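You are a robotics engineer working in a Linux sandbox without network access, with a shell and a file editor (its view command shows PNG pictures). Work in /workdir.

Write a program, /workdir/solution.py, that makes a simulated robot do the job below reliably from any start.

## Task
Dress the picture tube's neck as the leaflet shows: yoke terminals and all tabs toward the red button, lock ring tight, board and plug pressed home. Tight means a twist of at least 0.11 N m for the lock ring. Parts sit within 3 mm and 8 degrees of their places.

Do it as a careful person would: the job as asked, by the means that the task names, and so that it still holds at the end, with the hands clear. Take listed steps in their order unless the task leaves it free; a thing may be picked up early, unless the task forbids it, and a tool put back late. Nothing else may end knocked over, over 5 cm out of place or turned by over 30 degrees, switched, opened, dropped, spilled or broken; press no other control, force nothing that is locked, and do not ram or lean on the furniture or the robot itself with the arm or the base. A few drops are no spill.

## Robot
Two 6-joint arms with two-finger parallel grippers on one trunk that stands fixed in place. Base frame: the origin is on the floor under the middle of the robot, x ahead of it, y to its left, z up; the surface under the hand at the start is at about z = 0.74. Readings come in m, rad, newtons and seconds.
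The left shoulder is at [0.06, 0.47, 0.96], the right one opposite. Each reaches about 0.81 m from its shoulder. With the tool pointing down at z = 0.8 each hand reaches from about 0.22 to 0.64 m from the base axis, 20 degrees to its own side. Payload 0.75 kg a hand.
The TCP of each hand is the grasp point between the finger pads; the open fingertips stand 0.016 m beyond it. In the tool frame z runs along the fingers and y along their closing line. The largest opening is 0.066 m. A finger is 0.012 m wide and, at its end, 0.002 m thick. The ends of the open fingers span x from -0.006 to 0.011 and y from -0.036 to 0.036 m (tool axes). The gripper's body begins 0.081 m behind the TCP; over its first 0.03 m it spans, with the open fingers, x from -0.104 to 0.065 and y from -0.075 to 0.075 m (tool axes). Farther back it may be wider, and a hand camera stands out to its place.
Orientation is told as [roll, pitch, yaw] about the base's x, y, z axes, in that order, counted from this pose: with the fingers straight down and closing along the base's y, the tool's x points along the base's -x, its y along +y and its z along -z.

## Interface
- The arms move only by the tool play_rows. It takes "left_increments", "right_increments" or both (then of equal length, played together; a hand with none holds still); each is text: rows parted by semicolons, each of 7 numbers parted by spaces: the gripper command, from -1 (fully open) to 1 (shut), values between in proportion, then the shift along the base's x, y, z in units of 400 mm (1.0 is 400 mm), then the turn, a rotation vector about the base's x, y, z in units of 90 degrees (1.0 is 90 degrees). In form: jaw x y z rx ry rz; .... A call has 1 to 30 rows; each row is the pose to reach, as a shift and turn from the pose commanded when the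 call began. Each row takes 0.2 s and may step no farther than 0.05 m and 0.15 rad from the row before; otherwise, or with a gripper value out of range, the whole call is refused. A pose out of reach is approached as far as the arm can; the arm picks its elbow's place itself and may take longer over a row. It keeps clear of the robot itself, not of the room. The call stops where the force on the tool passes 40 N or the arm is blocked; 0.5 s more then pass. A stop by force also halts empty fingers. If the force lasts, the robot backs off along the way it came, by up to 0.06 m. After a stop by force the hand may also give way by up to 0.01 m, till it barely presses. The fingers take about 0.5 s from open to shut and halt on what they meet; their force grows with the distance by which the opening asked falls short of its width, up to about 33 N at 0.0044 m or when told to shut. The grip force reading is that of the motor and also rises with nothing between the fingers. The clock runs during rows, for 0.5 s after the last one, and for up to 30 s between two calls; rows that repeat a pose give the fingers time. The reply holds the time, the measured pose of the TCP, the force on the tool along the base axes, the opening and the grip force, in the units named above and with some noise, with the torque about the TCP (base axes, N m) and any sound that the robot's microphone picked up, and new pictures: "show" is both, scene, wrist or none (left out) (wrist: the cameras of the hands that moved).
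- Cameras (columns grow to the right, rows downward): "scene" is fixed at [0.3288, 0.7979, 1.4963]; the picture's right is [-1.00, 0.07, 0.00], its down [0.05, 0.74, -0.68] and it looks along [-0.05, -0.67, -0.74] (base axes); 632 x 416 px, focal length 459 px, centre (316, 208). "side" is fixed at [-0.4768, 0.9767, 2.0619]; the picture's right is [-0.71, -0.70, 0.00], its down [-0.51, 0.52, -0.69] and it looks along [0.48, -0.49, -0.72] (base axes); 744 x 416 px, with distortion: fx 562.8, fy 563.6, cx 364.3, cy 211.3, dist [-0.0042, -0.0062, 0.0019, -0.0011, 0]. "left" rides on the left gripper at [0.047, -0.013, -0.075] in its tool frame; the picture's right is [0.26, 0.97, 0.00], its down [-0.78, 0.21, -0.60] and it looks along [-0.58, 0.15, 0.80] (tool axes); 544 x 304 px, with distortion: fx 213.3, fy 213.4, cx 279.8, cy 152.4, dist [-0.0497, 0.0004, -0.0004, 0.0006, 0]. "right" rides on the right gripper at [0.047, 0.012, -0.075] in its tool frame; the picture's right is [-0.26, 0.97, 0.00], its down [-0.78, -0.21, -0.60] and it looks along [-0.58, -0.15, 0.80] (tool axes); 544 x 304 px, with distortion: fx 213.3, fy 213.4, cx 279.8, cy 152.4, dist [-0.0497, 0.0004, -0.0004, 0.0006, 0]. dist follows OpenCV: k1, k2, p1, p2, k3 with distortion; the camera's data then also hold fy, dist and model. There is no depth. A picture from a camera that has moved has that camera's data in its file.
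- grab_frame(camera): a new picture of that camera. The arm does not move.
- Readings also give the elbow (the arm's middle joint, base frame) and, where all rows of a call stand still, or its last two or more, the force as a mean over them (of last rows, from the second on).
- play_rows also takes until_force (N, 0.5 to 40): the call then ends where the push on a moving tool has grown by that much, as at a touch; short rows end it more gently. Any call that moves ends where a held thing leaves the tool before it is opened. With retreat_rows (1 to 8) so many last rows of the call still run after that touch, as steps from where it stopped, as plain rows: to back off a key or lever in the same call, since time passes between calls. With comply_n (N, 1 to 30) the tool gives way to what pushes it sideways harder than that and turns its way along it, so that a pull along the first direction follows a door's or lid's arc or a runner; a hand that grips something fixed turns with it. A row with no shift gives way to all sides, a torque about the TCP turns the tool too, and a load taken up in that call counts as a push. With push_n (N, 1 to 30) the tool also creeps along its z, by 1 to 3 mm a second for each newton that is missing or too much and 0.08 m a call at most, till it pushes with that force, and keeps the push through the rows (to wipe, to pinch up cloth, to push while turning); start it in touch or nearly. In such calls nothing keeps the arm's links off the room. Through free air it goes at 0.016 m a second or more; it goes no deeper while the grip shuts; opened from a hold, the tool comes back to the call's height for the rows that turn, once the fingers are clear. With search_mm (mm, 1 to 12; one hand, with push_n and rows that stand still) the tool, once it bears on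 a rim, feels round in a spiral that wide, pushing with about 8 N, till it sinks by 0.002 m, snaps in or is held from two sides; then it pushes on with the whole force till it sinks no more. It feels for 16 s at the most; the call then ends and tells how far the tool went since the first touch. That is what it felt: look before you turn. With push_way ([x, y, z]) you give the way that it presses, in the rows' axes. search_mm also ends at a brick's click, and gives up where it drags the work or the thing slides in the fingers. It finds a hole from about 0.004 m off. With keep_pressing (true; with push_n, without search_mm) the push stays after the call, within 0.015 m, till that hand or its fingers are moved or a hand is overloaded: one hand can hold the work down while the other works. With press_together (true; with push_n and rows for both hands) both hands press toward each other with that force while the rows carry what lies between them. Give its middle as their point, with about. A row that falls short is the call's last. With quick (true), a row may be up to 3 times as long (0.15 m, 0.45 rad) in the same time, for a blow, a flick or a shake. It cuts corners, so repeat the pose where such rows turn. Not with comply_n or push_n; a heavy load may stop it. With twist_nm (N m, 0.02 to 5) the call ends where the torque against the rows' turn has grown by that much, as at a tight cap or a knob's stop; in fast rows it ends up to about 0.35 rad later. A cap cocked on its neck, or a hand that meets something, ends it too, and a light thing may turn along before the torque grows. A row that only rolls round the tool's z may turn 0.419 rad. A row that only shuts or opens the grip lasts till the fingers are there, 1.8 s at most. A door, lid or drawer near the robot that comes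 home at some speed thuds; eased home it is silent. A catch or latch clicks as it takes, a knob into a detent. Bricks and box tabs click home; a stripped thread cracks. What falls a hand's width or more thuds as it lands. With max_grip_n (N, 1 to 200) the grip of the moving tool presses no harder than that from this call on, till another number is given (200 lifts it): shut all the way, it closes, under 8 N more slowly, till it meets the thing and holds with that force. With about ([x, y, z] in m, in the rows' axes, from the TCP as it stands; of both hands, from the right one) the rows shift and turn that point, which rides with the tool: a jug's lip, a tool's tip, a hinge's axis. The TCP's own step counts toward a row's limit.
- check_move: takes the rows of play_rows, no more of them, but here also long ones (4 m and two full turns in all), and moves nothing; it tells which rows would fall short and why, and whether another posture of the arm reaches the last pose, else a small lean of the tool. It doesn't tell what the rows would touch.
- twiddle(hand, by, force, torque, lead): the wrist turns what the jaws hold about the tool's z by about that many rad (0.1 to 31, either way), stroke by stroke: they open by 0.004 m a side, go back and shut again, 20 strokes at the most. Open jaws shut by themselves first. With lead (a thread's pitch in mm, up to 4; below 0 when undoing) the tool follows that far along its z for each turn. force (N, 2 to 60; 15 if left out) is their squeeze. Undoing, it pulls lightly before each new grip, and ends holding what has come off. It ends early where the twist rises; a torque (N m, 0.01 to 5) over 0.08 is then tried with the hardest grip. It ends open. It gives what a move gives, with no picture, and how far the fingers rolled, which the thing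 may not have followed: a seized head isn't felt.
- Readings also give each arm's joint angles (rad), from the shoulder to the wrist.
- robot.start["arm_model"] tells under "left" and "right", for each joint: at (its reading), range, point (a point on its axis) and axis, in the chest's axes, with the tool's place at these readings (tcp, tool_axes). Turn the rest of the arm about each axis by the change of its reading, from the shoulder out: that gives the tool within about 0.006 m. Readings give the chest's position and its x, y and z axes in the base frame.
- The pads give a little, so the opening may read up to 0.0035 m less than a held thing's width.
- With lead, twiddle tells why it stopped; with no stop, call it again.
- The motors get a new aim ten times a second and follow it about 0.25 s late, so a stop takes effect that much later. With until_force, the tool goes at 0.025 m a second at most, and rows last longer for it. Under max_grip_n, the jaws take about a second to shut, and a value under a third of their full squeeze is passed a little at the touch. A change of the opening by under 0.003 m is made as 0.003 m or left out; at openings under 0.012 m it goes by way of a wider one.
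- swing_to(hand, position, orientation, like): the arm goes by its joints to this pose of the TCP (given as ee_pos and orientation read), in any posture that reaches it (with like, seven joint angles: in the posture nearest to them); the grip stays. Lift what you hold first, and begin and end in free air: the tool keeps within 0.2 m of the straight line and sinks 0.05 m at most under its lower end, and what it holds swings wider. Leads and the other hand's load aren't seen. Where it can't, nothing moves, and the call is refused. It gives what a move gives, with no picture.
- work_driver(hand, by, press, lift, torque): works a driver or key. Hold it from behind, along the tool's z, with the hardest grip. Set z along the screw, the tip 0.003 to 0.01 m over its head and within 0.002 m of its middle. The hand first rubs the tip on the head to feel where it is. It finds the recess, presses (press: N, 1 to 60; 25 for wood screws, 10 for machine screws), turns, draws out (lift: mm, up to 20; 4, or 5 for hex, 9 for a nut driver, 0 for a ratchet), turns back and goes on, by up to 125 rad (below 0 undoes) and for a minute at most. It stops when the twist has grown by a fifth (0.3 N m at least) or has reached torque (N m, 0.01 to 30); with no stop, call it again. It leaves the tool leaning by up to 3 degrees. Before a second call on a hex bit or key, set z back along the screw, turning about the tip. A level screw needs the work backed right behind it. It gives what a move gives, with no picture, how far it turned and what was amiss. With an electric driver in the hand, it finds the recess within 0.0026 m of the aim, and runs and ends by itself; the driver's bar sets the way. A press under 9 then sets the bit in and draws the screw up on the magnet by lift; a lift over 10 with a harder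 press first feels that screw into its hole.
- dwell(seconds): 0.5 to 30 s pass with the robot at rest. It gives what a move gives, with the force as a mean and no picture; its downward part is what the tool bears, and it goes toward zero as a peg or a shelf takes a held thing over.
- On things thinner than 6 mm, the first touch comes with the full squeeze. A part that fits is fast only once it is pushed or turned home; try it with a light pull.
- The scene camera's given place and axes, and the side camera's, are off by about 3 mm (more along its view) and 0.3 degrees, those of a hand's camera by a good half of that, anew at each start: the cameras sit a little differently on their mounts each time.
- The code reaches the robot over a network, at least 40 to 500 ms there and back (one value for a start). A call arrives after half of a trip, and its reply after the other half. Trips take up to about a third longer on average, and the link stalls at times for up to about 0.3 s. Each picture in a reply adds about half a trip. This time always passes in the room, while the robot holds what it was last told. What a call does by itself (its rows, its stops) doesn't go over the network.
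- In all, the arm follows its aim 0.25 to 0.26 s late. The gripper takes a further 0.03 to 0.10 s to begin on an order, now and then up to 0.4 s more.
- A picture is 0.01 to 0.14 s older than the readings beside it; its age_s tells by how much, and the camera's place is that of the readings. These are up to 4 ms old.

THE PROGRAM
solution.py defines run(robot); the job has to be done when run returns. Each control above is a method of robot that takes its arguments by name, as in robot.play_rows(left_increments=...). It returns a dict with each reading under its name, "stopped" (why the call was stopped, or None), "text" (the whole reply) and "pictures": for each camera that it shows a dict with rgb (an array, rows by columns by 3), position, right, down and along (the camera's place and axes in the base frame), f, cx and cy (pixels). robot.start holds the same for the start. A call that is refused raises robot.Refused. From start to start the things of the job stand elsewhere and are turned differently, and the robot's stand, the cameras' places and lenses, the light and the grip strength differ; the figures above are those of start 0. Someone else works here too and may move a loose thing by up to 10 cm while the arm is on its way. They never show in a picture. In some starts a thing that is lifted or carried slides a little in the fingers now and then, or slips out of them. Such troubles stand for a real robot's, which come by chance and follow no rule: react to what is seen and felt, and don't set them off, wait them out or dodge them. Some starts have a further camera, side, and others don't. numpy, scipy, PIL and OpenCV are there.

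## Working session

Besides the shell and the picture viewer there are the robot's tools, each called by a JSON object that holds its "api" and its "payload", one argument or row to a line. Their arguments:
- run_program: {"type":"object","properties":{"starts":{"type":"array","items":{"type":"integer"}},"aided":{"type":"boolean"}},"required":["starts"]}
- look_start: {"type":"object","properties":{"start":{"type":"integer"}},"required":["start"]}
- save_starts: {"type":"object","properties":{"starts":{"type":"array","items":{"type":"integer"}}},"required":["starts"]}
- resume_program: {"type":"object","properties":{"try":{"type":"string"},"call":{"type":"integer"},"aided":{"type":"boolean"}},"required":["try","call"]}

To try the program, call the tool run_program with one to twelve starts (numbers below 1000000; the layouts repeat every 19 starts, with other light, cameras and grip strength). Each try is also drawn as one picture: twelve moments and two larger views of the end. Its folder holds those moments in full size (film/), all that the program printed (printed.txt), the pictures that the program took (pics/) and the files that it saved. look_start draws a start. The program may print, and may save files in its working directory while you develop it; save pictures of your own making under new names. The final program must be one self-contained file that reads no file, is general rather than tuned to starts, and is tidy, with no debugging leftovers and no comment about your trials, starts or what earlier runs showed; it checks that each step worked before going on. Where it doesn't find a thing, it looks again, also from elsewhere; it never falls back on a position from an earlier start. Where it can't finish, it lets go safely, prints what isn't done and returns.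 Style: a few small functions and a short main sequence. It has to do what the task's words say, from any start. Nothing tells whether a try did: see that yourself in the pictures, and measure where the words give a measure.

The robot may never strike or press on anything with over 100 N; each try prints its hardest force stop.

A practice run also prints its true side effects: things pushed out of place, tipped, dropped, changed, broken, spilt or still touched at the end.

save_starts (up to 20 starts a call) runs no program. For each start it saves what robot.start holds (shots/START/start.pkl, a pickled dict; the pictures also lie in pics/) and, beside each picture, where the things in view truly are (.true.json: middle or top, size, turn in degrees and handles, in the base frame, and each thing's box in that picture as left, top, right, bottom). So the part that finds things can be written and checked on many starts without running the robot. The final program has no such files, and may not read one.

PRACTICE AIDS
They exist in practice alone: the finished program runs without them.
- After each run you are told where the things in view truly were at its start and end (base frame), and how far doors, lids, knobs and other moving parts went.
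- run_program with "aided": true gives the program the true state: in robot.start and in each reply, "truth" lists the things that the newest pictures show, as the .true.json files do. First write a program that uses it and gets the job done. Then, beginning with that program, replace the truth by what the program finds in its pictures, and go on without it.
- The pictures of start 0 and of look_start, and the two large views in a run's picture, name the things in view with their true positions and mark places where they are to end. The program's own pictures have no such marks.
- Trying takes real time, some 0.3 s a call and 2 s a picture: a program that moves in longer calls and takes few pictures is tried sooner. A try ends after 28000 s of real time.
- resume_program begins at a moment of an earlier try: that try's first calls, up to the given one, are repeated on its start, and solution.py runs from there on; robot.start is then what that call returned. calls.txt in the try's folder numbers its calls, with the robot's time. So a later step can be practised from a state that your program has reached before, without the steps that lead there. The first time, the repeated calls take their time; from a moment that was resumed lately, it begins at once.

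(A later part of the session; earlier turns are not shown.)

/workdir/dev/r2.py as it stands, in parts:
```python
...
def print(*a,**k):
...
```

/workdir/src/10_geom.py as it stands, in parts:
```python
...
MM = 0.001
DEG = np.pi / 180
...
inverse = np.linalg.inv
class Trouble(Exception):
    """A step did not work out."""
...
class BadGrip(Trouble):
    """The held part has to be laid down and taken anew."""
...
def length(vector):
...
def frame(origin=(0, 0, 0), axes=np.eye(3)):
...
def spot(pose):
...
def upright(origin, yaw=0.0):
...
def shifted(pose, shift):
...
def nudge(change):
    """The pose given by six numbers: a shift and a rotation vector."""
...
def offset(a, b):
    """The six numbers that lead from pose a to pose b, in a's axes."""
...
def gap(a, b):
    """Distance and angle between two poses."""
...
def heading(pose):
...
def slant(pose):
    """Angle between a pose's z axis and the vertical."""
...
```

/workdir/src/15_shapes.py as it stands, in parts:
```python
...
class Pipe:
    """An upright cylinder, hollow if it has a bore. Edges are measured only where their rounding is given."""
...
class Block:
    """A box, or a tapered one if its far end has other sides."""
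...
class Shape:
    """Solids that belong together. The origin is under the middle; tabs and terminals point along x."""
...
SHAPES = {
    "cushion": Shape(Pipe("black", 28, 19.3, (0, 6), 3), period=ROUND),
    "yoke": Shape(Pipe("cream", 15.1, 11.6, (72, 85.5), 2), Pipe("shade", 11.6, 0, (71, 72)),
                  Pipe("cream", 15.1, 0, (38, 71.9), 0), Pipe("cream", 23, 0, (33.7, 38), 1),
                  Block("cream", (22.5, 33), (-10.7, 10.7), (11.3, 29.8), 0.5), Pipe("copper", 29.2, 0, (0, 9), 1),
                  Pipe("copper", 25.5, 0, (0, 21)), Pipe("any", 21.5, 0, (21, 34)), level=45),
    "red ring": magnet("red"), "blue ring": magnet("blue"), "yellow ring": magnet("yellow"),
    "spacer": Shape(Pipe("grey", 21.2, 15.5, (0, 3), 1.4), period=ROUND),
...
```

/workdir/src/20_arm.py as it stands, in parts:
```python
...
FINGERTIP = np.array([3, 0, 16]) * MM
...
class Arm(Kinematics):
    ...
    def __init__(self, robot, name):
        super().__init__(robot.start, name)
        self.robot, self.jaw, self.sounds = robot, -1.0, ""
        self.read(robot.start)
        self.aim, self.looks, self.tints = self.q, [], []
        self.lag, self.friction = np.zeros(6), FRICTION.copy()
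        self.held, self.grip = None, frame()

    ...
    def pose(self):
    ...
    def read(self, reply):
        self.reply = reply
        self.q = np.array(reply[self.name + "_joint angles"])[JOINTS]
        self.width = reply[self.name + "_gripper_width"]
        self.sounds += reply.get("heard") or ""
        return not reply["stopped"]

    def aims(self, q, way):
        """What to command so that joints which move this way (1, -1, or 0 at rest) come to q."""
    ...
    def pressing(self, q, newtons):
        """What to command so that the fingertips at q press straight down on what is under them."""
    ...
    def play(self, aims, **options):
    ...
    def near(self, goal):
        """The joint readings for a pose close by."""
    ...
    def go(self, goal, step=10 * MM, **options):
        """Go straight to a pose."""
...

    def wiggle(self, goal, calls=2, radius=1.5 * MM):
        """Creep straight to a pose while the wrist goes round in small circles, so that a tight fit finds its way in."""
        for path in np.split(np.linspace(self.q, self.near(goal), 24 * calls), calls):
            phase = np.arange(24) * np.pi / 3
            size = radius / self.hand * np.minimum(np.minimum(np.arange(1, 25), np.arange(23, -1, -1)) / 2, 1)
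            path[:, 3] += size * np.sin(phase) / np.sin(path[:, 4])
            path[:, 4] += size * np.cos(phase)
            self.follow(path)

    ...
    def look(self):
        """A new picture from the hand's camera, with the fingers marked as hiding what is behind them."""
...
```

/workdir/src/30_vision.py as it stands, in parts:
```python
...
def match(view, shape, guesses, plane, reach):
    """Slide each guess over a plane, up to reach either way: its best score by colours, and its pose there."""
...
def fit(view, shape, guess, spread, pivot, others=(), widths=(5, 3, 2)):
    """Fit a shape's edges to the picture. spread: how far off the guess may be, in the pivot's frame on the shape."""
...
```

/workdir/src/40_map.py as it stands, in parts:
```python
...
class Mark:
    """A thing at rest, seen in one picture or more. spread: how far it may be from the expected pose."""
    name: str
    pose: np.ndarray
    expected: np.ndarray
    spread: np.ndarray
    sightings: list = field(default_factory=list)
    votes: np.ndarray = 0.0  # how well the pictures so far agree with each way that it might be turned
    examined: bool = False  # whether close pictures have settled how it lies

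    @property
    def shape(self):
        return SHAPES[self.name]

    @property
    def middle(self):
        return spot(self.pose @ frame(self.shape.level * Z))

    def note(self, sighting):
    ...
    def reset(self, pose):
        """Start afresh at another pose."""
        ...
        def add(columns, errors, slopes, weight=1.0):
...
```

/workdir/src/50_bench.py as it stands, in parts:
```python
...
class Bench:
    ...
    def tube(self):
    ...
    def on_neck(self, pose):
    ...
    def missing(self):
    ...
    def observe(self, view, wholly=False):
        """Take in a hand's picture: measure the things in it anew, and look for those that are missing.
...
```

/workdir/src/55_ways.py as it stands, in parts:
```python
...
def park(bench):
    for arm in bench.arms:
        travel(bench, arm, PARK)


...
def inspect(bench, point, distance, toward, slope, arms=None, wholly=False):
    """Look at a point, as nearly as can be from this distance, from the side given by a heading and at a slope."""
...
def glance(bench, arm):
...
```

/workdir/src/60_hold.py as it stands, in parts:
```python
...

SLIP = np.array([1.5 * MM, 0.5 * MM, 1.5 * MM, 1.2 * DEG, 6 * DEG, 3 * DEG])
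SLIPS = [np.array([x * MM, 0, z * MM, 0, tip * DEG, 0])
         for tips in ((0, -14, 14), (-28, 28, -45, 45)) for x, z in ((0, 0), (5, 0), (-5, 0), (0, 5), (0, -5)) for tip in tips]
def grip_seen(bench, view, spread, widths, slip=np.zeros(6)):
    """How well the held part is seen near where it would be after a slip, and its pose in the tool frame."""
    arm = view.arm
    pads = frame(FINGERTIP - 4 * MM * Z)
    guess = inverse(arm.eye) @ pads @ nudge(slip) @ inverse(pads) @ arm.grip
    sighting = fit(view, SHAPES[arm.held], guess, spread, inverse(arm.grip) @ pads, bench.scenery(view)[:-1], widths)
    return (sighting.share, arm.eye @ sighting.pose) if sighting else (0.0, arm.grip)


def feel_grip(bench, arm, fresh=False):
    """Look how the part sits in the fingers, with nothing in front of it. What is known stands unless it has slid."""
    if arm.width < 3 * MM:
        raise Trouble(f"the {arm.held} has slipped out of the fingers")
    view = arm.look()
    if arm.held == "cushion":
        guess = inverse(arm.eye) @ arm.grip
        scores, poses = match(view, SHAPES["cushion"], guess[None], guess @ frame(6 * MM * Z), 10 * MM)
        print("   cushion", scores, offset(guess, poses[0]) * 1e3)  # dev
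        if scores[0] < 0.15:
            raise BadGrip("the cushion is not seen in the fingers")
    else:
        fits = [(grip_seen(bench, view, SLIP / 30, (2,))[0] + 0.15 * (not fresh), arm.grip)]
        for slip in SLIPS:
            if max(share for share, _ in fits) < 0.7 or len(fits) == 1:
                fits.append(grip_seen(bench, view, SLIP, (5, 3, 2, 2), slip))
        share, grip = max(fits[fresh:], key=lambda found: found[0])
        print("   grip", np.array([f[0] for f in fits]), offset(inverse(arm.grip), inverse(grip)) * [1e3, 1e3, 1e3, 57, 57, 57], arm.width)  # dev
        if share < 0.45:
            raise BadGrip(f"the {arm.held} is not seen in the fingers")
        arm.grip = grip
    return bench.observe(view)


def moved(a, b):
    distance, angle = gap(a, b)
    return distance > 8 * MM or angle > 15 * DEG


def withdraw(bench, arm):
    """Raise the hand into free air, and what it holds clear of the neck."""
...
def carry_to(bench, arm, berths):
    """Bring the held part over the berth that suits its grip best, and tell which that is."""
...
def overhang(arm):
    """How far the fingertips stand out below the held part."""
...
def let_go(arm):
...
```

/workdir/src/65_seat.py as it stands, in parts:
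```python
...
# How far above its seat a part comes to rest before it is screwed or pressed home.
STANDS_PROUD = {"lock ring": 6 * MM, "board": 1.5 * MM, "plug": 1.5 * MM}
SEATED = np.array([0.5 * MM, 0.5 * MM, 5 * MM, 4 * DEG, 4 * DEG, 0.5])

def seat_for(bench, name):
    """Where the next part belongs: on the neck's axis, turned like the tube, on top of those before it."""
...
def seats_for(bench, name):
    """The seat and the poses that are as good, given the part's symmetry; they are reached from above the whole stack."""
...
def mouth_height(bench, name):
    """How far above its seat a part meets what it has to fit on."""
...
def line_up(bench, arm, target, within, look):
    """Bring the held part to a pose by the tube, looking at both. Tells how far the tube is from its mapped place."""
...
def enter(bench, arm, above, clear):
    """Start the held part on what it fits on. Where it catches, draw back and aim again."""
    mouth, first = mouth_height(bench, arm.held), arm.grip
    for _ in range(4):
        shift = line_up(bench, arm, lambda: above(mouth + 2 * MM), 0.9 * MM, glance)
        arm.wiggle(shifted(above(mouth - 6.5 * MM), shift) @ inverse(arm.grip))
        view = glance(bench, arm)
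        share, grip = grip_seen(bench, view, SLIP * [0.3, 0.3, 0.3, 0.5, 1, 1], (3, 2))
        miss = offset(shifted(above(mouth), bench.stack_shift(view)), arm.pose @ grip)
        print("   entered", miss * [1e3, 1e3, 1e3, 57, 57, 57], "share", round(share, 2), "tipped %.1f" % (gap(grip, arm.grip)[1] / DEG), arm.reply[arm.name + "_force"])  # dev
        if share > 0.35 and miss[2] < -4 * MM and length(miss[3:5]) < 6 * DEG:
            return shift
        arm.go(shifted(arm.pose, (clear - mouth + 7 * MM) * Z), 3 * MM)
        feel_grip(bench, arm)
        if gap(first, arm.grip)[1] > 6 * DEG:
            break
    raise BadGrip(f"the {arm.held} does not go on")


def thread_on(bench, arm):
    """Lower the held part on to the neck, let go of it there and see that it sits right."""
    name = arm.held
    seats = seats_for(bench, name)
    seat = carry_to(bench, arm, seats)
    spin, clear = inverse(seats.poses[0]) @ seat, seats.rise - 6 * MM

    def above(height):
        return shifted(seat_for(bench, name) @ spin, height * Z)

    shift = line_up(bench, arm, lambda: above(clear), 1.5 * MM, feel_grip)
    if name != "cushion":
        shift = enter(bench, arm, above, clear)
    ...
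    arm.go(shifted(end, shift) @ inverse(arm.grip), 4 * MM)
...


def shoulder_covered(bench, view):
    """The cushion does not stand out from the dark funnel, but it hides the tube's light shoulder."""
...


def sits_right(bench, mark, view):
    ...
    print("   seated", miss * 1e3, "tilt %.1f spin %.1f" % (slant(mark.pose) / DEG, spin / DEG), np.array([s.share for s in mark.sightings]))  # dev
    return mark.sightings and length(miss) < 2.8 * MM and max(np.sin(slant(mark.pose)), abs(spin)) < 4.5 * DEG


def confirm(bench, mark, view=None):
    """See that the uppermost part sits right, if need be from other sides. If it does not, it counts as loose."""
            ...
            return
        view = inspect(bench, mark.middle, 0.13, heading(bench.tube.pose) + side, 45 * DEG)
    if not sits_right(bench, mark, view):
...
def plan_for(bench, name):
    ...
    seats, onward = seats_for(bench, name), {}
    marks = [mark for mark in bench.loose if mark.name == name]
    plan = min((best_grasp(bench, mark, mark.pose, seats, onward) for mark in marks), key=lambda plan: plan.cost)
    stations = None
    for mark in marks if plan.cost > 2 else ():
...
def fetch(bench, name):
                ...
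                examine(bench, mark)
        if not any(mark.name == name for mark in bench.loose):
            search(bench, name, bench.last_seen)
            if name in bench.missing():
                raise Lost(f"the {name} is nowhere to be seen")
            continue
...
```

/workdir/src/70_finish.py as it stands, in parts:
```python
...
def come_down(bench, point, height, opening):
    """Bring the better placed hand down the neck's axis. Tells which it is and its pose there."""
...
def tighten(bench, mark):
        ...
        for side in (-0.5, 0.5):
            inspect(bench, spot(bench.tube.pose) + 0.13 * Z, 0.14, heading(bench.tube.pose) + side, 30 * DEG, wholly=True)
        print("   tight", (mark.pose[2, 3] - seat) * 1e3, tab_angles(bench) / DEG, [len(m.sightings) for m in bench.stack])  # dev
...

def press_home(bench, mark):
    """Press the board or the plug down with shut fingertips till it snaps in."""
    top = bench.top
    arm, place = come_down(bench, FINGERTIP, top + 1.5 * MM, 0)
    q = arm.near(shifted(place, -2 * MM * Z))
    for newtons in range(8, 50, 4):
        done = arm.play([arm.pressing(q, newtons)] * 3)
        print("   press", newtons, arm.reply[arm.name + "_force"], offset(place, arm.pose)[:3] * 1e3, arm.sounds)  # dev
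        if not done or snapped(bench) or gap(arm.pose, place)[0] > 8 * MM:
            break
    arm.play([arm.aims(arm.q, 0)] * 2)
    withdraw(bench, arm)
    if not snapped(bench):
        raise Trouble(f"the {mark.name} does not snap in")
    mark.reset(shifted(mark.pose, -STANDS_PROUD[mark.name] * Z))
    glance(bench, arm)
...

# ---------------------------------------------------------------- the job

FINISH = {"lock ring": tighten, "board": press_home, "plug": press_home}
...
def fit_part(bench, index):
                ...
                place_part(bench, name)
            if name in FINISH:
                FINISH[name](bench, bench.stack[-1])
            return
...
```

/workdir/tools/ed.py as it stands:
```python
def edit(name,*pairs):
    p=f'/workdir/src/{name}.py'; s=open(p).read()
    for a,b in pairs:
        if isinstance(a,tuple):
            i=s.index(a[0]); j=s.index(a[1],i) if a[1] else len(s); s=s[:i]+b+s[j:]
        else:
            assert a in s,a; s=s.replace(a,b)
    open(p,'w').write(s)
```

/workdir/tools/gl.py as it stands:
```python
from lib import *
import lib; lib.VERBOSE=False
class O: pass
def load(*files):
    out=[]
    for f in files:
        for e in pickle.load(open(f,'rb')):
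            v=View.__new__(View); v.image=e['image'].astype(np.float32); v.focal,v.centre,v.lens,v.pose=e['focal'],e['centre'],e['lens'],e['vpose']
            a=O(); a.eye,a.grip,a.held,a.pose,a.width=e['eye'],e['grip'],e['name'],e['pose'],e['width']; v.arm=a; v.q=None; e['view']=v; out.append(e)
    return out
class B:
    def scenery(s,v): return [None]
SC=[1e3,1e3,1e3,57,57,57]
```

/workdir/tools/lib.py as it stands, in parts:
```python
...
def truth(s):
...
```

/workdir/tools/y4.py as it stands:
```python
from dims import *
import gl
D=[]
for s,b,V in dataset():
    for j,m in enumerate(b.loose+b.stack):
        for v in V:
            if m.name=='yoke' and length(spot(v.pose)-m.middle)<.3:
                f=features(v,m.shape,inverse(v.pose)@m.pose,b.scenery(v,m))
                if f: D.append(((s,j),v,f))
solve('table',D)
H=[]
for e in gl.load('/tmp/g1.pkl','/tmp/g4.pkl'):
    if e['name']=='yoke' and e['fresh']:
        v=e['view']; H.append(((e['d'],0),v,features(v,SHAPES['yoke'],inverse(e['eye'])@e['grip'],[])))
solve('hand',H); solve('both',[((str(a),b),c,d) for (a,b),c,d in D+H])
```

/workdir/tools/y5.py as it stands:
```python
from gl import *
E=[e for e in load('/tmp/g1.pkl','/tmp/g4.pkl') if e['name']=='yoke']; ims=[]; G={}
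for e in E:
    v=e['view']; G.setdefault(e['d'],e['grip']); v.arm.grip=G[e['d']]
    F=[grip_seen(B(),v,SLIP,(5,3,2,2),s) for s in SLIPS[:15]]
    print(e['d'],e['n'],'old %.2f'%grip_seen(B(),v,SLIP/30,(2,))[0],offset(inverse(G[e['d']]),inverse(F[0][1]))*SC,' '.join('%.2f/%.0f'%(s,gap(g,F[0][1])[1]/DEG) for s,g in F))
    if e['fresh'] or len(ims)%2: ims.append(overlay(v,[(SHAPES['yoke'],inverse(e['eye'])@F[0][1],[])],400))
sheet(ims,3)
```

View /workdir/v/a.png

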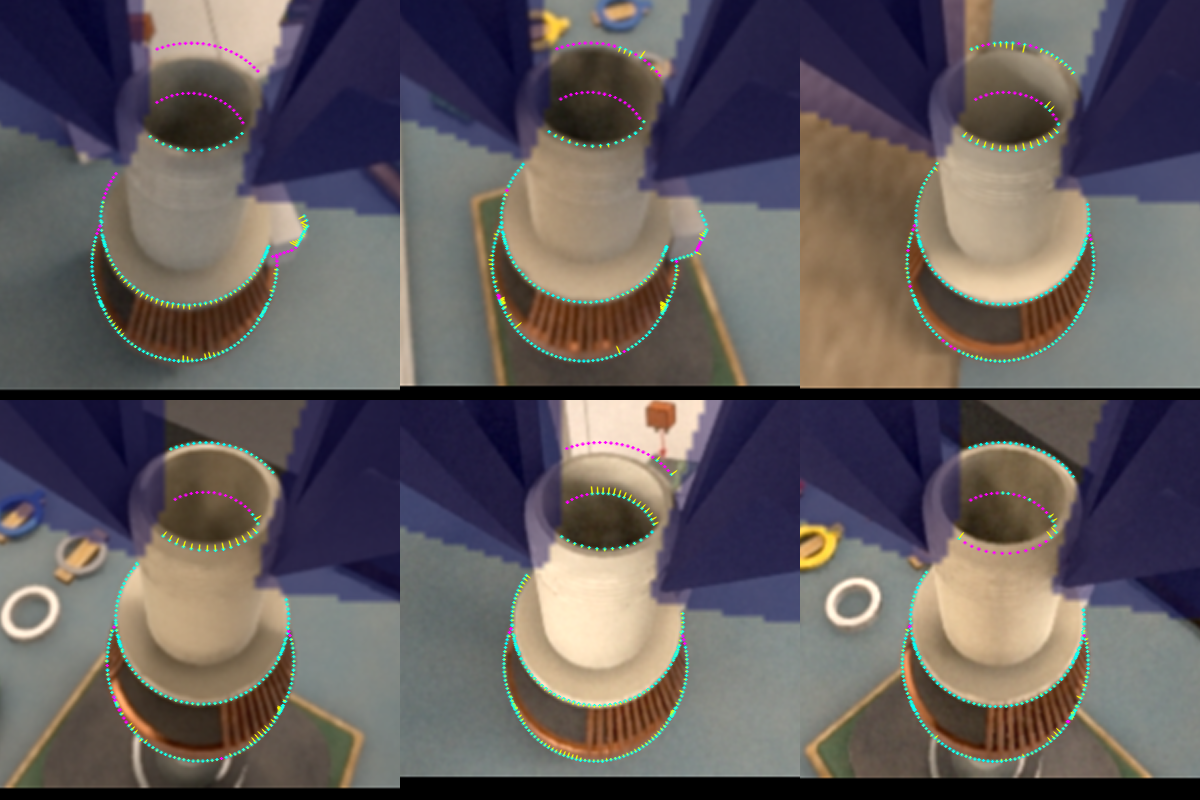

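```bash
cd /workdir; cat > /tmp/e.py <<'E'
exec(open('tools/ed.py').read())
edit('15_shapes',
 (('    "yoke": Shape(','    "red ring": magnet'),'''    "yoke": Shape(Pipe("cream", 15.1, 13, (38, 86), 4), Pipe("cream", 13.5, 11.6, (38, 86), 0),
                  Pipe("shade", 12, 0, (38, 72)), Pipe("cream", 23.1, 0, (33.5, 37.8), 1),
                  Block("cream", (22.2, 32.9), (-10.7, 10.7), (11.3, 29.8), 0.5), Pipe("copper", 29.1, 0, (0, 10), 1),
                  Pipe("copper", 25.5, 0, (0, 21)), Pipe("any", 21.5, 0, (21, 34)), level=45),
'''))
E
python3 /tmp/e.py; cd tools; python3 y4.py; python3 y5.py
```

```text
table 30 views, med res 0.28 | 0cre.R +0.11~0.1 0cre.bore +0.17~0.3 0cre.high +0.38~0.1 1cre.R +0.36~0.1 1cre.bore -0.05~0.3 1cre.high -0.54~0.9 2cre.R +0.03~0.1 2cre.high +0.04~0.2 2cre.low -0.05~0.1 3cre.high -0.08~0.2 3cre.low +0.12~0.2 3cre.x0 -0.03~0.2 3cre.x1 -0.07~0.1 3cre.y +0.06~0.1 4cop.R -0.26~0.1 4cop.high +1.86~0.3 4cop.low -0.87~0.1 | swell [-0.02  0.01 -0.03]
hand 3 views, med res 0.3 | 1cre.R -0.66~0.4 1cre.bore +0.37~0.7 1cre.high -1.21~1.2 2cre.R +0.10~0.2 2cre.high -0.60~1.0 2cre.low -0.55~0.9 3cre.x1 -0.52~0.7 4cop.R -0.12~0.2 | swell [-0.03  0.03 -0.  ]
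both 33 views, med res 0.29 | 0cre.R +0.10~0.1 0cre.bore +0.13~0.3 0cre.high +0.36~0.1 1cre.R +0.27~0.1 1cre.bore -0.33~0.2 1cre.high -1.79~0.5 2cre.R +0.04~0.1 2cre.high -0.01~0.2 2cre.low -0.03~0.1 3cre.high -0.10~0.2 3cre.low +0.11~0.2 3cre.x0 -0.05~0.2 3cre.x1 -0.11~0.1 3cre.y +0.06~0.1 4cop.R -0.32~0.1 4cop.high +2.02~0.3 4cop.low -0.86~0.1 | swell [-0.   -0.04  0.02 -0.03  0.04 -0.01]
044_start1 108 old 0.72 [-0.78  0.3   0.59  0.34  1.52  1.04] 0.68/0 0.18/15 0.09/8 0.41/6 0.65/5 0.09/18 0.71/7 0.21/9 0.71/2 0.68/0 0.17/15 0.14/9 0.69/1 0.21/10 0.11/14
044_start1 112 old 0.63 [-0.04  0.11 -1.27 -0.12  0.36 -0.53] 0.66/0 0.57/8 0.08/16 0.68/5 0.52/5 0.12/11 0.62/2 0.08/17 0.40/11 0.66/0 0.51/7 0.22/9 0.66/0 0.40/5 0.11/15
044_start1 134 old 0.62 [-0.07  0.29 -1.26  0.04  0.49 -0.66] 0.67/0 0.53/9 0.09/14 0.66/5 0.51/4 0.10/11 0.64/3 0.08/18 0.42/9 0.66/0 0.53/6 0.19/9 0.68/0 0.39/7 0.12/16
044_start1 137 old 0.63 [-0.16  0.32 -1.2  -0.03  0.58 -0.72] 0.69/0 0.65/9 0.11/13 0.67/4 0.56/3 0.07/12 0.65/2 0.09/18 0.42/8 0.68/0 0.54/5 0.16/7 0.68/0 0.45/6 0.10/16
044_start7 108 old 0.81 [-0.74 -0.03 -0.52 -0.03  0.87  0.01] 0.90/0 0.13/14 0.90/0 0.90/0 0.90/0 0.16/13 0.89/0 0.23/9 0.89/0 0.90/0 0.18/13 0.90/0 0.90/0 0.23/9 0.91/0
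044_start7 114 old 0.77 [-0.92 -0.04  0.33 -0.09  1.    0.06] 0.82/0 0.31/9 0.83/0 0.82/0 0.83/0 0.12/15 0.83/0 0.29/9 0.84/0 0.82/0 0.30/9 0.83/0 0.83/0 0.30/9 0.82/0
044_start7 116 old 0.76 [-0.98 -0.04  0.25 -0.09  1.11  0.07] 0.82/0 0.30/9 0.77/4 0.83/0 0.81/0 0.10/13 0.83/0 0.29/9 0.81/0 0.83/0 0.31/9 0.84/0 0.81/0 0.26/9 0.83/0
044_start4 104 old 0.71 [-0.89 -0.57  1.57 -0.24  1.31 -0.06] 0.85/0 0.84/0 0.85/2 0.81/2 0.86/0 0.23/15 0.85/0 0.38/1 0.84/0 0.84/2 0.86/0 0.20/9 0.84/0 0.85/0 0.58/0
044_start4 110 old 0.75 [-0.92 -0.34  2.15 -0.13  1.11 -0.05] 0.91/0 0.21/14 0.85/2 0.91/2 0.43/5 0.18/15 0.92/0 0.31/8 0.92/0 0.92/2 0.32/8 0.80/4 0.90/0 0.20/16 0.90/0
044_start4 112 old 0.70 [-0.87 -0.36  2.3  -0.13  1.15 -0.06] 0.90/0 0.21/14 0.86/3 0.88/2 0.53/3 0.16/15 0.90/0 0.32/8 0.91/0 0.91/2 0.31/8 0.77/2 0.88/0 0.22/16 0.90/0
```

View /workdir/v/a.png

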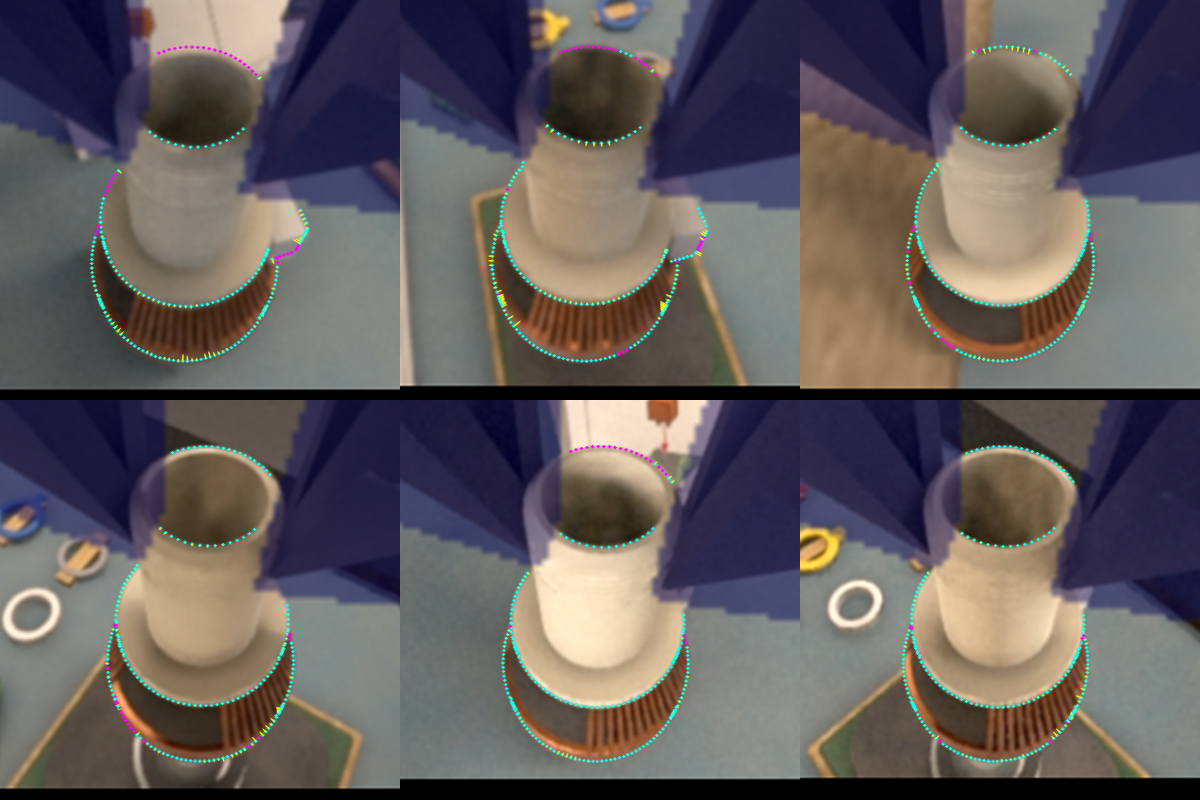

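```bash
cd /workdir; cat > /tmp/e.py <<'E'
exec(open('tools/ed.py').read())
edit('60_hold',
 (("SLIP = np.array","SLIPS = ["),'''PADS = frame(FINGERTIP - 4 * MM * Z)
SLIP = np.array([1.5 * MM, 0.5 * MM, 1.5 * MM, 1.2 * DEG, 6 * DEG, 3 * DEG])
'''),
 (("    arm = view.arm\n    pads = frame","    return (sighting.share"),'''    arm = view.arm
    guess = inverse(arm.eye) @ PADS @ nudge(slip) @ inverse(PADS) @ arm.grip
    sighting = fit(view, SHAPES[arm.held], guess, spread, inverse(arm.grip) @ PADS, bench.scenery(view)[:-1], widths)
'''),
 (("def feel_grip(","def moved("),'''def find_grip(bench, view, fresh):
    """The same after any slip. Small slips are believed first, and a grip that was seen before stands if it can."""
    def merit(found):
        slide, pivot = gap(PADS, found[1] @ inverse(view.arm.grip) @ PADS)
        return found[0] - min(0.015 * slide / MM + 0.01 * pivot / DEG, 0.2) + 0.1 * (pivot < 1e-6)

    fits = [grip_seen(bench, view, SLIP, (5, 3, 2, 2))]
    if not fresh:
        fits.append((grip_seen(bench, view, SLIP / 30, (2,))[0], view.arm.grip))
    for slip in SLIPS[1:]:
        if max(share for share, _ in fits) < 0.7:
            fits.append(grip_seen(bench, view, SLIP, (5, 3, 2, 2), slip))
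    share, grip = max(fits, key=merit)
    print("   grip", np.array([f[0] for f in fits[:6]]), len(fits), round(share, 2), offset(PADS, grip @ inverse(view.arm.grip) @ PADS) * [1e3, 1e3, 1e3, 57, 57, 57], view.arm.width)  # dev
    return share, grip


def feel_grip(bench, arm, fresh=False):
    """Look how the part sits in the fingers, with nothing in front of it."""
    if arm.width < 3 * MM:
        raise Trouble(f"the {arm.held} has slipped out of the fingers")
    view = arm.look()
    if arm.held == "cushion":
        guess = inverse(arm.eye) @ arm.grip
        scores, poses = match(view, SHAPES["cushion"], guess[None], guess @ frame(6 * MM * Z), 10 * MM)
        print("   cushion", scores, offset(guess, poses[0]) * 1e3)  # dev
        if scores[0] < 0.15:
            raise BadGrip("the cushion is not seen in the fingers")
    else:
        share, grip = find_grip(bench, view, fresh)
        if share < 0.45:
            raise BadGrip(f"the {arm.held} is not seen in the fingers")
        arm.grip = grip
    return bench.observe(view)


'''))
edit('65_seat',
 ('"plug": 1.5 * MM}\nSEATED = np.array([0.5 * MM, 0.5 * MM, 5 * MM, 4 * DEG, 4 * DEG, 0.5])','"plug": 2.5 * MM}\nPUSH_FITS = ("board", "plug")\nSEATED = np.array([0.5 * MM, 0.5 * MM, 5 * MM, DEG, DEG, 0.5])'),
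 ('''    mouth, first = mouth_height(bench, arm.held), arm.grip
''','''    mouth, first = mouth_height(bench, arm.held), arm.grip
    depth, enough, sway = np.array((5, 1.7, 1) if arm.held == "plug" else (6.5, 4, 1.5)) * MM
'''),
 ("arm.wiggle(shifted(above(mouth - 6.5 * MM), shift) @ inverse(arm.grip))","arm.wiggle(shifted(above(mouth - depth), shift) @ inverse(arm.grip), sway)"),
 ("miss[2] < -4 * MM and length(miss[3:5]) < 6 * DEG","miss[2] < -enough and length(miss[3:5]) < 7 * DEG"),
 (("def thread_on(","def shoulder_covered"),'''def press(arm, most):
    """Press straight down, harder and harder, till a part is heard to snap in."""
    place = arm.pose
    q = arm.near(shifted(place, -2 * MM * Z))
    for newtons in range(8, most + 1, 4):
        if arm.snapped or gap(arm.pose, place)[0] > 8 * MM or not arm.play([arm.pressing(q, newtons)] * 4):
            break
        print("   press", newtons, arm.reply[arm.name + "_force"], (spot(arm.pose) - spot(place)) * 1e3, arm.snapped)  # dev
    arm.play([arm.aims(arm.q, 0)] * 2)


def thread_on(bench, arm):
    """Lower the held part on to the neck, let go of it there and see that it sits right."""
    name, arm.snapped = arm.held, False
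    seats = seats_for(bench, name)
    seat = carry_to(bench, arm, seats)
    spin, clear = inverse(seats.poses[0]) @ seat, seats.rise - 6 * MM

    def above(height):
        return shifted(seat_for(bench, name) @ spin, height * Z)

    shift = line_up(bench, arm, lambda: above(clear), 1.5 * MM, feel_grip)
    if name != "cushion":
        shift = enter(bench, arm, above, clear)
    if name != "plug":
        end = above(max(1.5 * MM + overhang(arm), 0.5 * MM, STANDS_PROUD.get(name, 0)))
        arm.go(shifted(end, shift) @ inverse(arm.grip), 4 * MM)
        print("   down", offset(end, arm.pose @ arm.grip) * [1e3, 1e3, 1e3, 57, 57, 57], "%.1f" % (overhang(arm) * 1e3), arm.reply[arm.name + "_force"])  # dev
    if name in PUSH_FITS:
        press(arm, 28)
    let_go(arm)
    home = name in PUSH_FITS and arm.snapped
    mark = bench.add(bench.stack, name, above(0 if home else STANDS_PROUD.get(name, 0)), SEATED)
    mark.home = home
    arm.go(shifted(arm.pose, 15 * MM * Z))
    view = glance(bench, arm)
    withdraw(bench, arm)
    glance(bench, arm)
    if not home:
        confirm(bench, mark, view)


'''),
 ("max(np.sin(slant(mark.pose)), abs(spin)) < 4.5 * DEG","abs(spin) < 4.5 * DEG"),
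 ("view = inspect(bench, mark.middle, 0.13, heading(bench.tube.pose) + side, 45 * DEG)","view = inspect(bench, mark.middle, 0.14, heading(bench.tube.pose) + side, 35 * DEG)"),
 ('''    marks = [mark for mark in bench.loose if mark.name == name]
    plan = min(''','''    marks = [mark for mark in bench.loose if mark.name == name]
    marks = [mark for mark in marks if bench.on_neck(mark.pose)] or marks
    plan = min('''),
 ('''        if not any(mark.name == name for mark in bench.loose):
            search''','''        if name in bench.missing():
            search'''))
edit('20_arm',
 ('self.robot, self.jaw, self.sounds = robot, -1.0, ""','self.robot, self.jaw, self.snapped = robot, -1.0, False'),
 ('self.sounds += reply.get("heard") or ""','self.snapped |= any(word in (reply.get("heard") or "") for word in ("snap", "click"))'),
 ("def wiggle(self, goal, calls=2, radius=1.5 * MM):","def wiggle(self, goal, radius):"),
 ("np.split(np.linspace(self.q, self.near(goal), 24 * calls), calls)","np.split(np.linspace(self.q, self.near(goal), 48), 2)"))
edit('40_map',("    examined: bool = False  # whether close pictures have settled how it lies\n","    examined: bool = False  # whether close pictures have settled how it lies\n    home: bool = False  # whether it has been screwed or pressed home\n"))
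edit('70_finish',
 (("def press_home(","# ---------------------------------------------------------------- the job"),'''def press_home(bench, mark):
    """Press the board or the plug down with shut fingertips till it snaps in."""
    arm, _ = come_down(bench, FINGERTIP, bench.top + 1.5 * MM, 0)
    arm.snapped = False
    press(arm, 44)
    mark.home = arm.snapped
    mark.reset(seat_for(bench, mark.name) @ upright(0 * Z, heading(mark.pose) - heading(bench.tube.pose)))
    withdraw(bench, arm)
    for side in () if mark.home else (-0.7, 0.7, 1.6):
        inspect(bench, mark.middle, 0.14, heading(bench.tube.pose) + side, 25 * DEG)
    if not mark.home and not (mark.sightings and mark.pose[2, 3] < mark.expected[2, 3] + 0.8 * MM):
        raise Trouble(f"the {mark.name} does not go home")


'''),
 ('''    for arm in bench.arms:
        arm.sounds = ""
''',''),
 ("            if name in FINISH:\n","            if name in FINISH and not bench.stack[-1].home:\n"),
 ("0.14, heading(bench.tube.pose) + side, 30 * DEG, wholly=True","0.15, heading(bench.tube.pose) + side, 30 * DEG, wholly=True"))
E
python3 /tmp/e.py; tools/build.sh dev/rec.py dev/r2.py; python3 tools/names.py; cd tools; cat p2.py; cat > y6.py <<'E'
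from gl import *
import io,contextlib
for e in load('/tmp/g1.pkl','/tmp/g4.pkl'):
    if e['name']!='cushion':
        print(e['d'][-2:],e['n'],e['name'],int(e['fresh']),e['truth'][1]['tilt'] if e['truth'] and e['truth'][1] else '','%.0f'%(slant(e['pose']@e['grip'])/DEG),end=''); find_grip(B(),e['view'],e['fresh'])
E
python3 y6.py
```

```text
2041 solution.py
unused local __init__ z
unused local __init__ x
unused local distance local
unused local match rgb
unused local match rays
unused local genexpr image
unused local expected_edges keep
unused local missing found
unused local scenery camera
unused local examine first
unused local search view
unused local grasps cost
unused local grasps corner
unused local ways back
unused local free_places tube
unused local free_places parts
unused local free_places yaws
unused local way_stations onward
unused local true_near key
undefined ['self']
"""plans for every layout, from true poses"""
from lib import *
import lib; lib.VERBOSE=False
def ideal(s):
    class Stub: pass
    r=Stub(); r.start=pickle.load(open(f'/workdir/shots/{s}/start.pkl','rb')); b=Bench(r); b.rough=False
    for n,P in true_poses(s): b.add(b.stack if n=='tube' else b.loose,n,P,FLAT)
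    t=[x for x in truth(s) if 'plug' in x['name']][0]
    b.add(b.loose,'plug',upright(t['centre'],(t['yaw']-90)*DEG)@frame(0*Z,turn(Y,t['tilt']*DEG))@frame(-4*MM*Z),FLAT)
    b.fixtures+=[(REST,upright(spot(m.pose),np.pi)) for m in b.loose if m.name in ON_RESTS]+[(SHAPES['holder'],frame(spot(b.tube.pose)+(.08,-.275,0)))]
    return b
if __name__=='__main__':
  lib.print=lambda *a:None
  for s in map(int,sys.argv[1:]):
    b=ideal(s); txt=f'start {s}:'
    for name in ORDER:
        t=time.time(); plan,st=plan_for(b,name); marks=[m for m in b.loose if m.name==name]
        if plan.cost>1 or st or name=='plug': txt+=f' | {name} {plan.cost:.1f}'+(f' {plan.arm.name[0]} lean {180-slant(plan.grasp.tool)/DEG:.0f}' if plan.arm else '')+(' FERRY' if st else '')+' %.0fs'%(time.time()-t)
        b.loose.remove(plan.mark or marks[0]); b.add(b.stack,name,seat_for(b,name),SEATED)
    print(txt,flush=True)
t1 108 yoke 1 0 1   grip [0.68 0.18 0.09 0.41 0.65 0.09] 7 0.68 [ 0.47 -0.3  -0.5  -0.34 -1.52 -1.04] 0.0287
t1 112 yoke 0 12 0   grip [0.57 0.33 0.   0.21 0.38 0.37] 36 0.67 [-6.61 -0.46  4.27 -0.59 11.64  1.24] 0.0287
t1 134 yoke 0 12 0   grip [0.65 0.32 0.   0.14 0.38 0.23] 36 0.66 [-6.63 -0.55  4.32 -0.72 11.52  1.28] 0.0287
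t1 137 yoke 0 12 0   grip [0.67 0.32 0.   0.16 0.39 0.22] 36 0.68 [-6.46 -0.24  3.85 -0.72 11.37 -1.12] 0.0287
t1 178 red ring 1 1 0   grip [0.94] 1 0.94 [ 0.29 -0.28 -0.24  0.72  0.64 -0.55] 0.0434
t1 185 red ring 0 1 0   grip [0.82 0.85] 2 0.85 [ 0. -0. -0.  0.  0. -0.] 0.0434
t1 220 red ring 1 1 0   grip [0.9] 1 0.9 [ 0.49 -0.12 -0.67 -1.1  -0.07  1.08] 0.0436
t7 108 yoke 1 0 0   grip [0.9] 1 0.9 [ 0.54  0.02  0.58  0.03 -0.87 -0.01] 0.0294
t7 114 yoke 0 1 0   grip [0.82 0.76] 2 0.76 [ 0.  0.  0. -0. -0. -0.] 0.0294
t7 116 yoke 0 1 0   grip [0.81 0.75] 2 0.75 [ 0.  0.  0. -0. -0. -0.] 0.0294
t7 154 red ring 1 1 0   grip [0.93] 1 0.93 [ 0.13  0.14  0.05  0.89  0.35 -0.15] 0.0434
t7 158 red ring 0 1 0   grip [0.87 0.87] 2 0.87 [ 0.  0. -0.  0.  0.  0.] 0.0434
t7 184 red ring 1 3 0   grip [0.96] 1 0.96 [ 0.78 -0.25 -1.27  1.63  1.53 -0.69] 0.0448
t7 191 red ring 0 0 0   grip [0.85 0.88] 2 0.88 [ 0.  0.  0. -0. -0.  0.] 0.0448
t7 196 red ring 0 1 0   grip [0.8  0.83] 2 0.83 [ 0.  0.  0. -0. -0.  0.] 0.0448
t7 201 red ring 0 1 0   grip [0.8  0.85] 2 0.85 [ 0.  0.  0. -0. -0.  0.] 0.0448
t7 232 spacer 1 2 0   grip [0.88] 1 0.88 [-0.87  0.4  -0.03 -1.25 -0.35  1.33] 0.0397
t7 237 spacer 0 0 0   grip [0.64 0.57 0.64 0.31 0.22 0.46] 36 0.57 [ 0.  0.  0. -0.  0.  0.] 0.0396
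t7 302 blue ring 1 2 0   grip [0.99] 1 0.99 [-0.59  0.1  -0.73 -1.83 -0.47  0.79] 0.0434
t7 307 blue ring 0 1 0   grip [0.92 0.9 ] 2 0.9 [ 0. -0.  0.  0. -0. -0.] 0.0434
t7 335 blue ring 1 3 0   grip [0.87] 1 0.87 [-0.37 -0.22 -1.42  2.78 -0.69 -0.05] 0.0433
t7 340 blue ring 0 1 0   grip [0.79 0.8 ] 2 0.8 [ 0. -0.  0. -0.  0. -0.] 0.0433
t4 104 yoke 1 1 1   grip [0.85] 1 0.85 [ 0.65  0.53 -1.48  0.24 -1.31  0.06] 0.0288
t4 110 yoke 0 2 0   grip [0.92 0.85] 2 0.85 [ 0.  0.  0. -0.  0.  0.] 0.0288
t4 112 yoke 0 2 0   grip [0.89 0.82] 2 0.82 [ 0.  0.  0. -0.  0.  0.] 0.0288
t4 139 red ring 1 0 0   grip [0.93] 1 0.93 [-0.41  0.59  0.07  0.56  0.73  0.07] 0.0434
t4 144 red ring 0 0 0   grip [0.88 0.85] 2 0.85 [ 0.  0.  0.  0. -0.  0.] 0.0434
t4 181 red ring 1 1 0   grip [0.88] 1 0.88 [-0.2   0.44 -0.44  0.9  -1.15 -0.43] 0.045
t4 187 red ring 0 1 0   grip [0.89 0.83] 2 0.83 [-0.  0.  0. -0.  0. -0.] 0.045
t4 196 red ring 0 12 1   grip [0.89 0.06] 2 0.89 [ 0.39  0.2   0.04 -0.59 11.31 -0.84] 0.045
t4 230 red ring 1 3 1   grip [0.98] 1 0.98 [-0.48  0.26 -0.93 -2.82 -1.5   0.65] 0.0434
t4 235 red ring 0 1 0   grip [0.89 0.89] 2 0.89 [ 0. -0. -0. -0. -0. -0.] 0.0434
t4 269 spacer 1 2 0   grip [0.96] 1 0.96 [-0.27  0.25 -0.03 -1.42  1.68  1.48] 0.0397
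t4 275 spacer 0 0 0   grip [0.72 0.7 ] 2 0.7 [ 0. -0.  0.  0.  0.  0.] 0.0397
t4 307 blue ring 1 3 1   grip [0.95] 1 0.95 [-0.36  0.19 -1.26 -2.36  1.07  0.02] 0.0434
t4 312 blue ring 0 1 0   grip [0.88 0.86] 2 0.86 [-0.  0. -0. -0. -0.  0.] 0.0434
t4 343 blue ring 1 1 0   grip [0.99] 1 0.99 [ 0.63  0.19 -0.58  0.73  0.32 -0.02] 0.0434
t4 348 blue ring 0 1 0   grip [0.86 0.83] 2 0.83 [ 0. -0.  0. -0. -0. -0.] 0.0434
t4 375 spacer 1 3 0   grip [0.93] 1 0.93 [-0.19  0.28 -0.96 -1.17  1.93  1.13] 0.0406
t4 379 spacer 0 0 0   grip [0.59 0.56 0.6  0.6  0.36 0.3 ] 36 0.56 [-0. -0.  0. -0. -0. -0.] 0.0406
t4 411 yellow ring 1 2 0   grip [0.92] 1 0.92 [ 1.27  0.21 -0.8  -1.77  1.22  0.19] 0.0434
t4 416 yellow ring 0 1 0   grip [0.93 0.89] 2 0.89 [ 0. -0.  0. -0.  0. -0.] 0.0434
t4 450 yellow ring 1 3 1   grip [0.9] 1 0.9 [-0.51 -0.07 -1.53  1.89  1.73  0.05] 0.045
t4 458 yellow ring 0 1 0   grip [0.87 0.83] 2 0.83 [-0. -0.  0. -0.  0.  0.] 0.045
t4 751 board 1 0 0   grip [0.74] 1 0.74 [-0.67 -0.07 -1.36 -0.79  0.51  0.25] 0.0115
t4 755 board 0 1 0   grip [0.83 0.46] 2 0.83 [ 1.39  0.3  -0.07  0.35 -2.39 -0.39] 0.0115
t4 757 board 0 2 0   grip [0.81 0.78] 2 0.78 [ 0. -0.  0.  0. -0.  0.] 0.0115
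t4 802 plug 1 90 90   grip [1.] 1 1.0 [ 0.05 -0.    0.16  0.02  1.84 -0.27] 0.0189
```

```bash
cd /workdir/tools; (timeout 560 python3 p2.py 0 2 4 6 8 10 12 14 16 18 > /tmp/pa.txt 2>&1 &); timeout 560 python3 p2.py 1 3 5 7 9 11 13 15 17 > /tmp/pb.txt 2>&1; sleep 15; cat /tmp/pa.txt /tmp/pb.txt | sort -k2 -n
```

```text
start 0: | red ring 1.0 r lean 8 FERRY 8s | yellow ring 0.0 r lean 8 FERRY 8s | board 1.2 l lean 40 0s | plug inf 10s
start 1: | yellow ring 1.1 r lean 40 0s | yellow ring 1.1 r lean 40 0s | board 1.3 l lean 40 0s | plug 0.8 r lean 83 0s
start 2: | blue ring 0.3 r lean 8 FERRY 10s | plug 1.8 r lean 75 1s
start 3: | cushion 1.3 l lean 40 3s | plug 0.0 r lean 53 0s
start 4: | red ring 1.1 l lean 24 0s | yellow ring 1.6 l lean 32 1s | plug 0.1 r lean 53 FERRY 7s
start 5: | cushion 2.1 l lean 40 15s | plug 0.0 r lean 53 0s
start 6: | plug 0.1 r lean 53 0s
start 7: | red ring 1.9 r lean 48 0s | yellow ring 1.7 r lean 48 0s | plug 0.6 r lean 83 FERRY 9s
start 8: | cushion 1.5 l lean 8 FERRY 15s | plug 0.1 r lean 60 0s
start 9: | cushion 1.6 l lean 0 FERRY 15s | plug 0.5 r lean 83 0s
start 10: | cushion 1.5 l lean 8 FERRY 13s | plug 0.4 r lean 60 0s
start 11: | cushion 1.5 l lean 40 2s | blue ring 0.7 r lean 40 FERRY 17s | plug 0.0 r lean 45 0s
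start 12: | blue ring 0.0 l lean 8 FERRY 9s | plug 0.9 r lean 105 0s
start 13: | plug 0.1 r lean 53 0s
start 15: | yellow ring 1.1 r lean 40 0s | yellow ring 1.0 r lean 40 0s | plug 0.6 r lean 75 0s
start 17: | cushion 1.3 l lean 40 3s | red ring 1.0 r lean 8 FERRY 7s | yellow ring 0.0 r lean 8 FERRY 7s | board 1.2 l lean 40 0s | plug 0.1 r lean 53 FERRY 9s
```

```bash
cd /workdir/tools; sleep 45; cat /tmp/pa.txt | tail -3; python3 - <<'E'
from lib import *
for s in range(19):
    T=truth(s); g=lambda n:[t for t in T if n in t['name']][0]; tb=np.array(g('picture tube')['centre'])
    print(s,tb[:2],*[(n[:5],((np.array(g(n)['centre'])-tb*[1,1,0])*1e3).round().astype(int).tolist(),g(n)['yaw'],g(n)['tilt']) for n in('plug','neck board','lock','yoke')])
E
python3 mont.py 2 1.2 ../shots/0/pics/000_scene.png ../shots/0/pics/000_right.png
```

```text
start 12: | blue ring 0.0 l lean 8 FERRY 9s | plug 0.9 r lean 105 0s
start 14: | cushion 1.3 l lean 40 3s | red ring 1.0 r lean 8 FERRY 10s | yellow ring 0.0 r lean 8 FERRY 7s | plug 0.2 r lean 45 FERRY 11s
start 16: | plug 0.1 r lean 60 0s
0 [0.42 0.15] ('plug', [-47, -296, 754], 138.0, 90) ('neck ', [80, -180, 760], -90.0, 0) ('lock', [11, -139, 754], -136.0, 0) ('yoke', [42, 222, 791], -158.0, 0)
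1 [0.42 0.1 ] ('plug', [31, -262, 754], 141.0, 90) ('neck ', [67, -187, 760], -45.0, 0) ('lock', [-5, -160, 754], -90.0, 0) ('yoke', [53, 197, 791], -19.0, 0)
2 [0.38 0.1 ] ('plug', [-82, -373, 746], 99.0, 90) ('neck ', [56, -209, 760], -86.0, 0) ('lock', [44, -143, 754], -99.0, 0) ('yoke', [91, 305, 791], -177.0, 0)
3 [0.38 0.  ] ('plug', [-19, -357, 754], 158.0, 90) ('neck ', [53, -135, 760], -94.0, 0) ('lock', [-122, -91, 754], -146.0, 0) ('yoke', [35, 233, 791], -5.0, 0)
4 [0.38 0.2 ] ('plug', [5, -343, 754], -82.0, 90) ('neck ', [62, -195, 760], 132.0, 0) ('lock', [-5, -160, 754], -90.0, 0) ('yoke', [51, 216, 791], 31.0, 0)
5 [0.38 0.  ] ('plug', [-34, -388, 746], -11.0, 90) ('neck ', [59, -176, 760], 104.0, 0) ('lock', [-118, -42, 754], -116.0, 0) ('yoke', [3, 228, 791], -142.0, 0)
6 [0.38 0.  ] ('plug', [48, -344, 754], -179.0, 90) ('neck ', [83, -210, 760], 41.0, 0) ('lock', [-122, -19, 754], -53.0, 0) ('yoke', [71, 374, 789], 120.0, 16)
7 [0.38 0.15] ('plug', [135, -305, 754], 178.0, 90) ('neck ', [52, -143, 760], -47.0, 0) ('lock', [-28, -158, 754], -111.0, 0) ('yoke', [71, 346, 791], 65.0, 0)
8 [0.38 0.  ] ('plug', [29, -335, 754], 92.0, 90) ('neck ', [80, -180, 760], -90.0, 0) ('lock', [-5, -160, 754], -90.0, 0) ('yoke', [9, 190, 791], -45.0, 0)
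9 [0.38 0.  ] ('plug', [-44, -366, 751], 0.0, 123) ('neck ', [79, -212, 760], 73.0, 0) ('lock', [-118, -51, 754], -167.0, 0) ('yoke', [-6, 166, 791], 81.0, 0)
10 [0.38 0.  ] ('plug', [-128, -367, 752], 42.0, 106) ('neck ', [80, -180, 760], -90.0, 0) ('lock', [-114, -33, 754], 171.0, 0) ('yoke', [0, 221, 791], 67.0, 0)
11 [0.33 0.05] ('plug', [-45, -340, 754], 40.0, 90) ('neck ', [80, -180, 760], -90.0, 0) ('lock', [-14, -136, 754], 165.0, 0) ('yoke', [12, 243, 791], -121.0, 0)
12 [ 0.38 -0.1 ] ('plug', [-125, -263, 754], -85.0, 90) ('neck ', [57, -200, 760], 95.0, 0) ('lock', [-29, -138, 754], 103.0, 0) ('yoke', [49, 204, 791], -83.0, 0)
13 [0.38 0.  ] ('plug', [100, -359, 754], -176.0, 90) ('neck ', [63, -168, 760], 153.0, 0) ('lock', [-121, -98, 754], 118.0, 0) ('yoke', [68, 318, 791], -173.0, 0)
14 [0.42 0.15] ('plug', [-47, -371, 750], -138.0, 73) ('neck ', [39, -147, 760], -169.0, 0) ('lock', [136, -246, 754], 6.0, 0) ('yoke', [8, 228, 791], 81.0, 0)
15 [0.42 0.1 ] ('plug', [73, -347, 754], -120.0, 90) ('neck ', [80, -180, 760], -90.0, 0) ('lock', [-5, -160, 754], -90.0, 0) ('yoke', [70, 328, 791], 145.0, 0)
16 [0.38 0.  ] ('plug', [-35, -380, 746], -165.0, 90) ('neck ', [84, -202, 760], 159.0, 0) ('lock', [-5, -160, 754], -90.0, 0) ('yoke', [67, 261, 791], -11.0, 0)
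17 [0.42 0.15] ('plug', [46, -331, 754], 49.0, 90) ('neck ', [80, -180, 760], -90.0, 0) ('lock', [8, -169, 754], -109.0, 0) ('yoke', [16, 215, 791], -92.0, 0)
18 [0.38 0.  ] ('plug', [-107, -285, 758], -156.0, 113) ('neck ', [80, -180, 760], -90.0, 0) ('lock', [18, -163, 754], 165.0, 0) ('yoke', [27, 202, 791], 55.0, 0)
```

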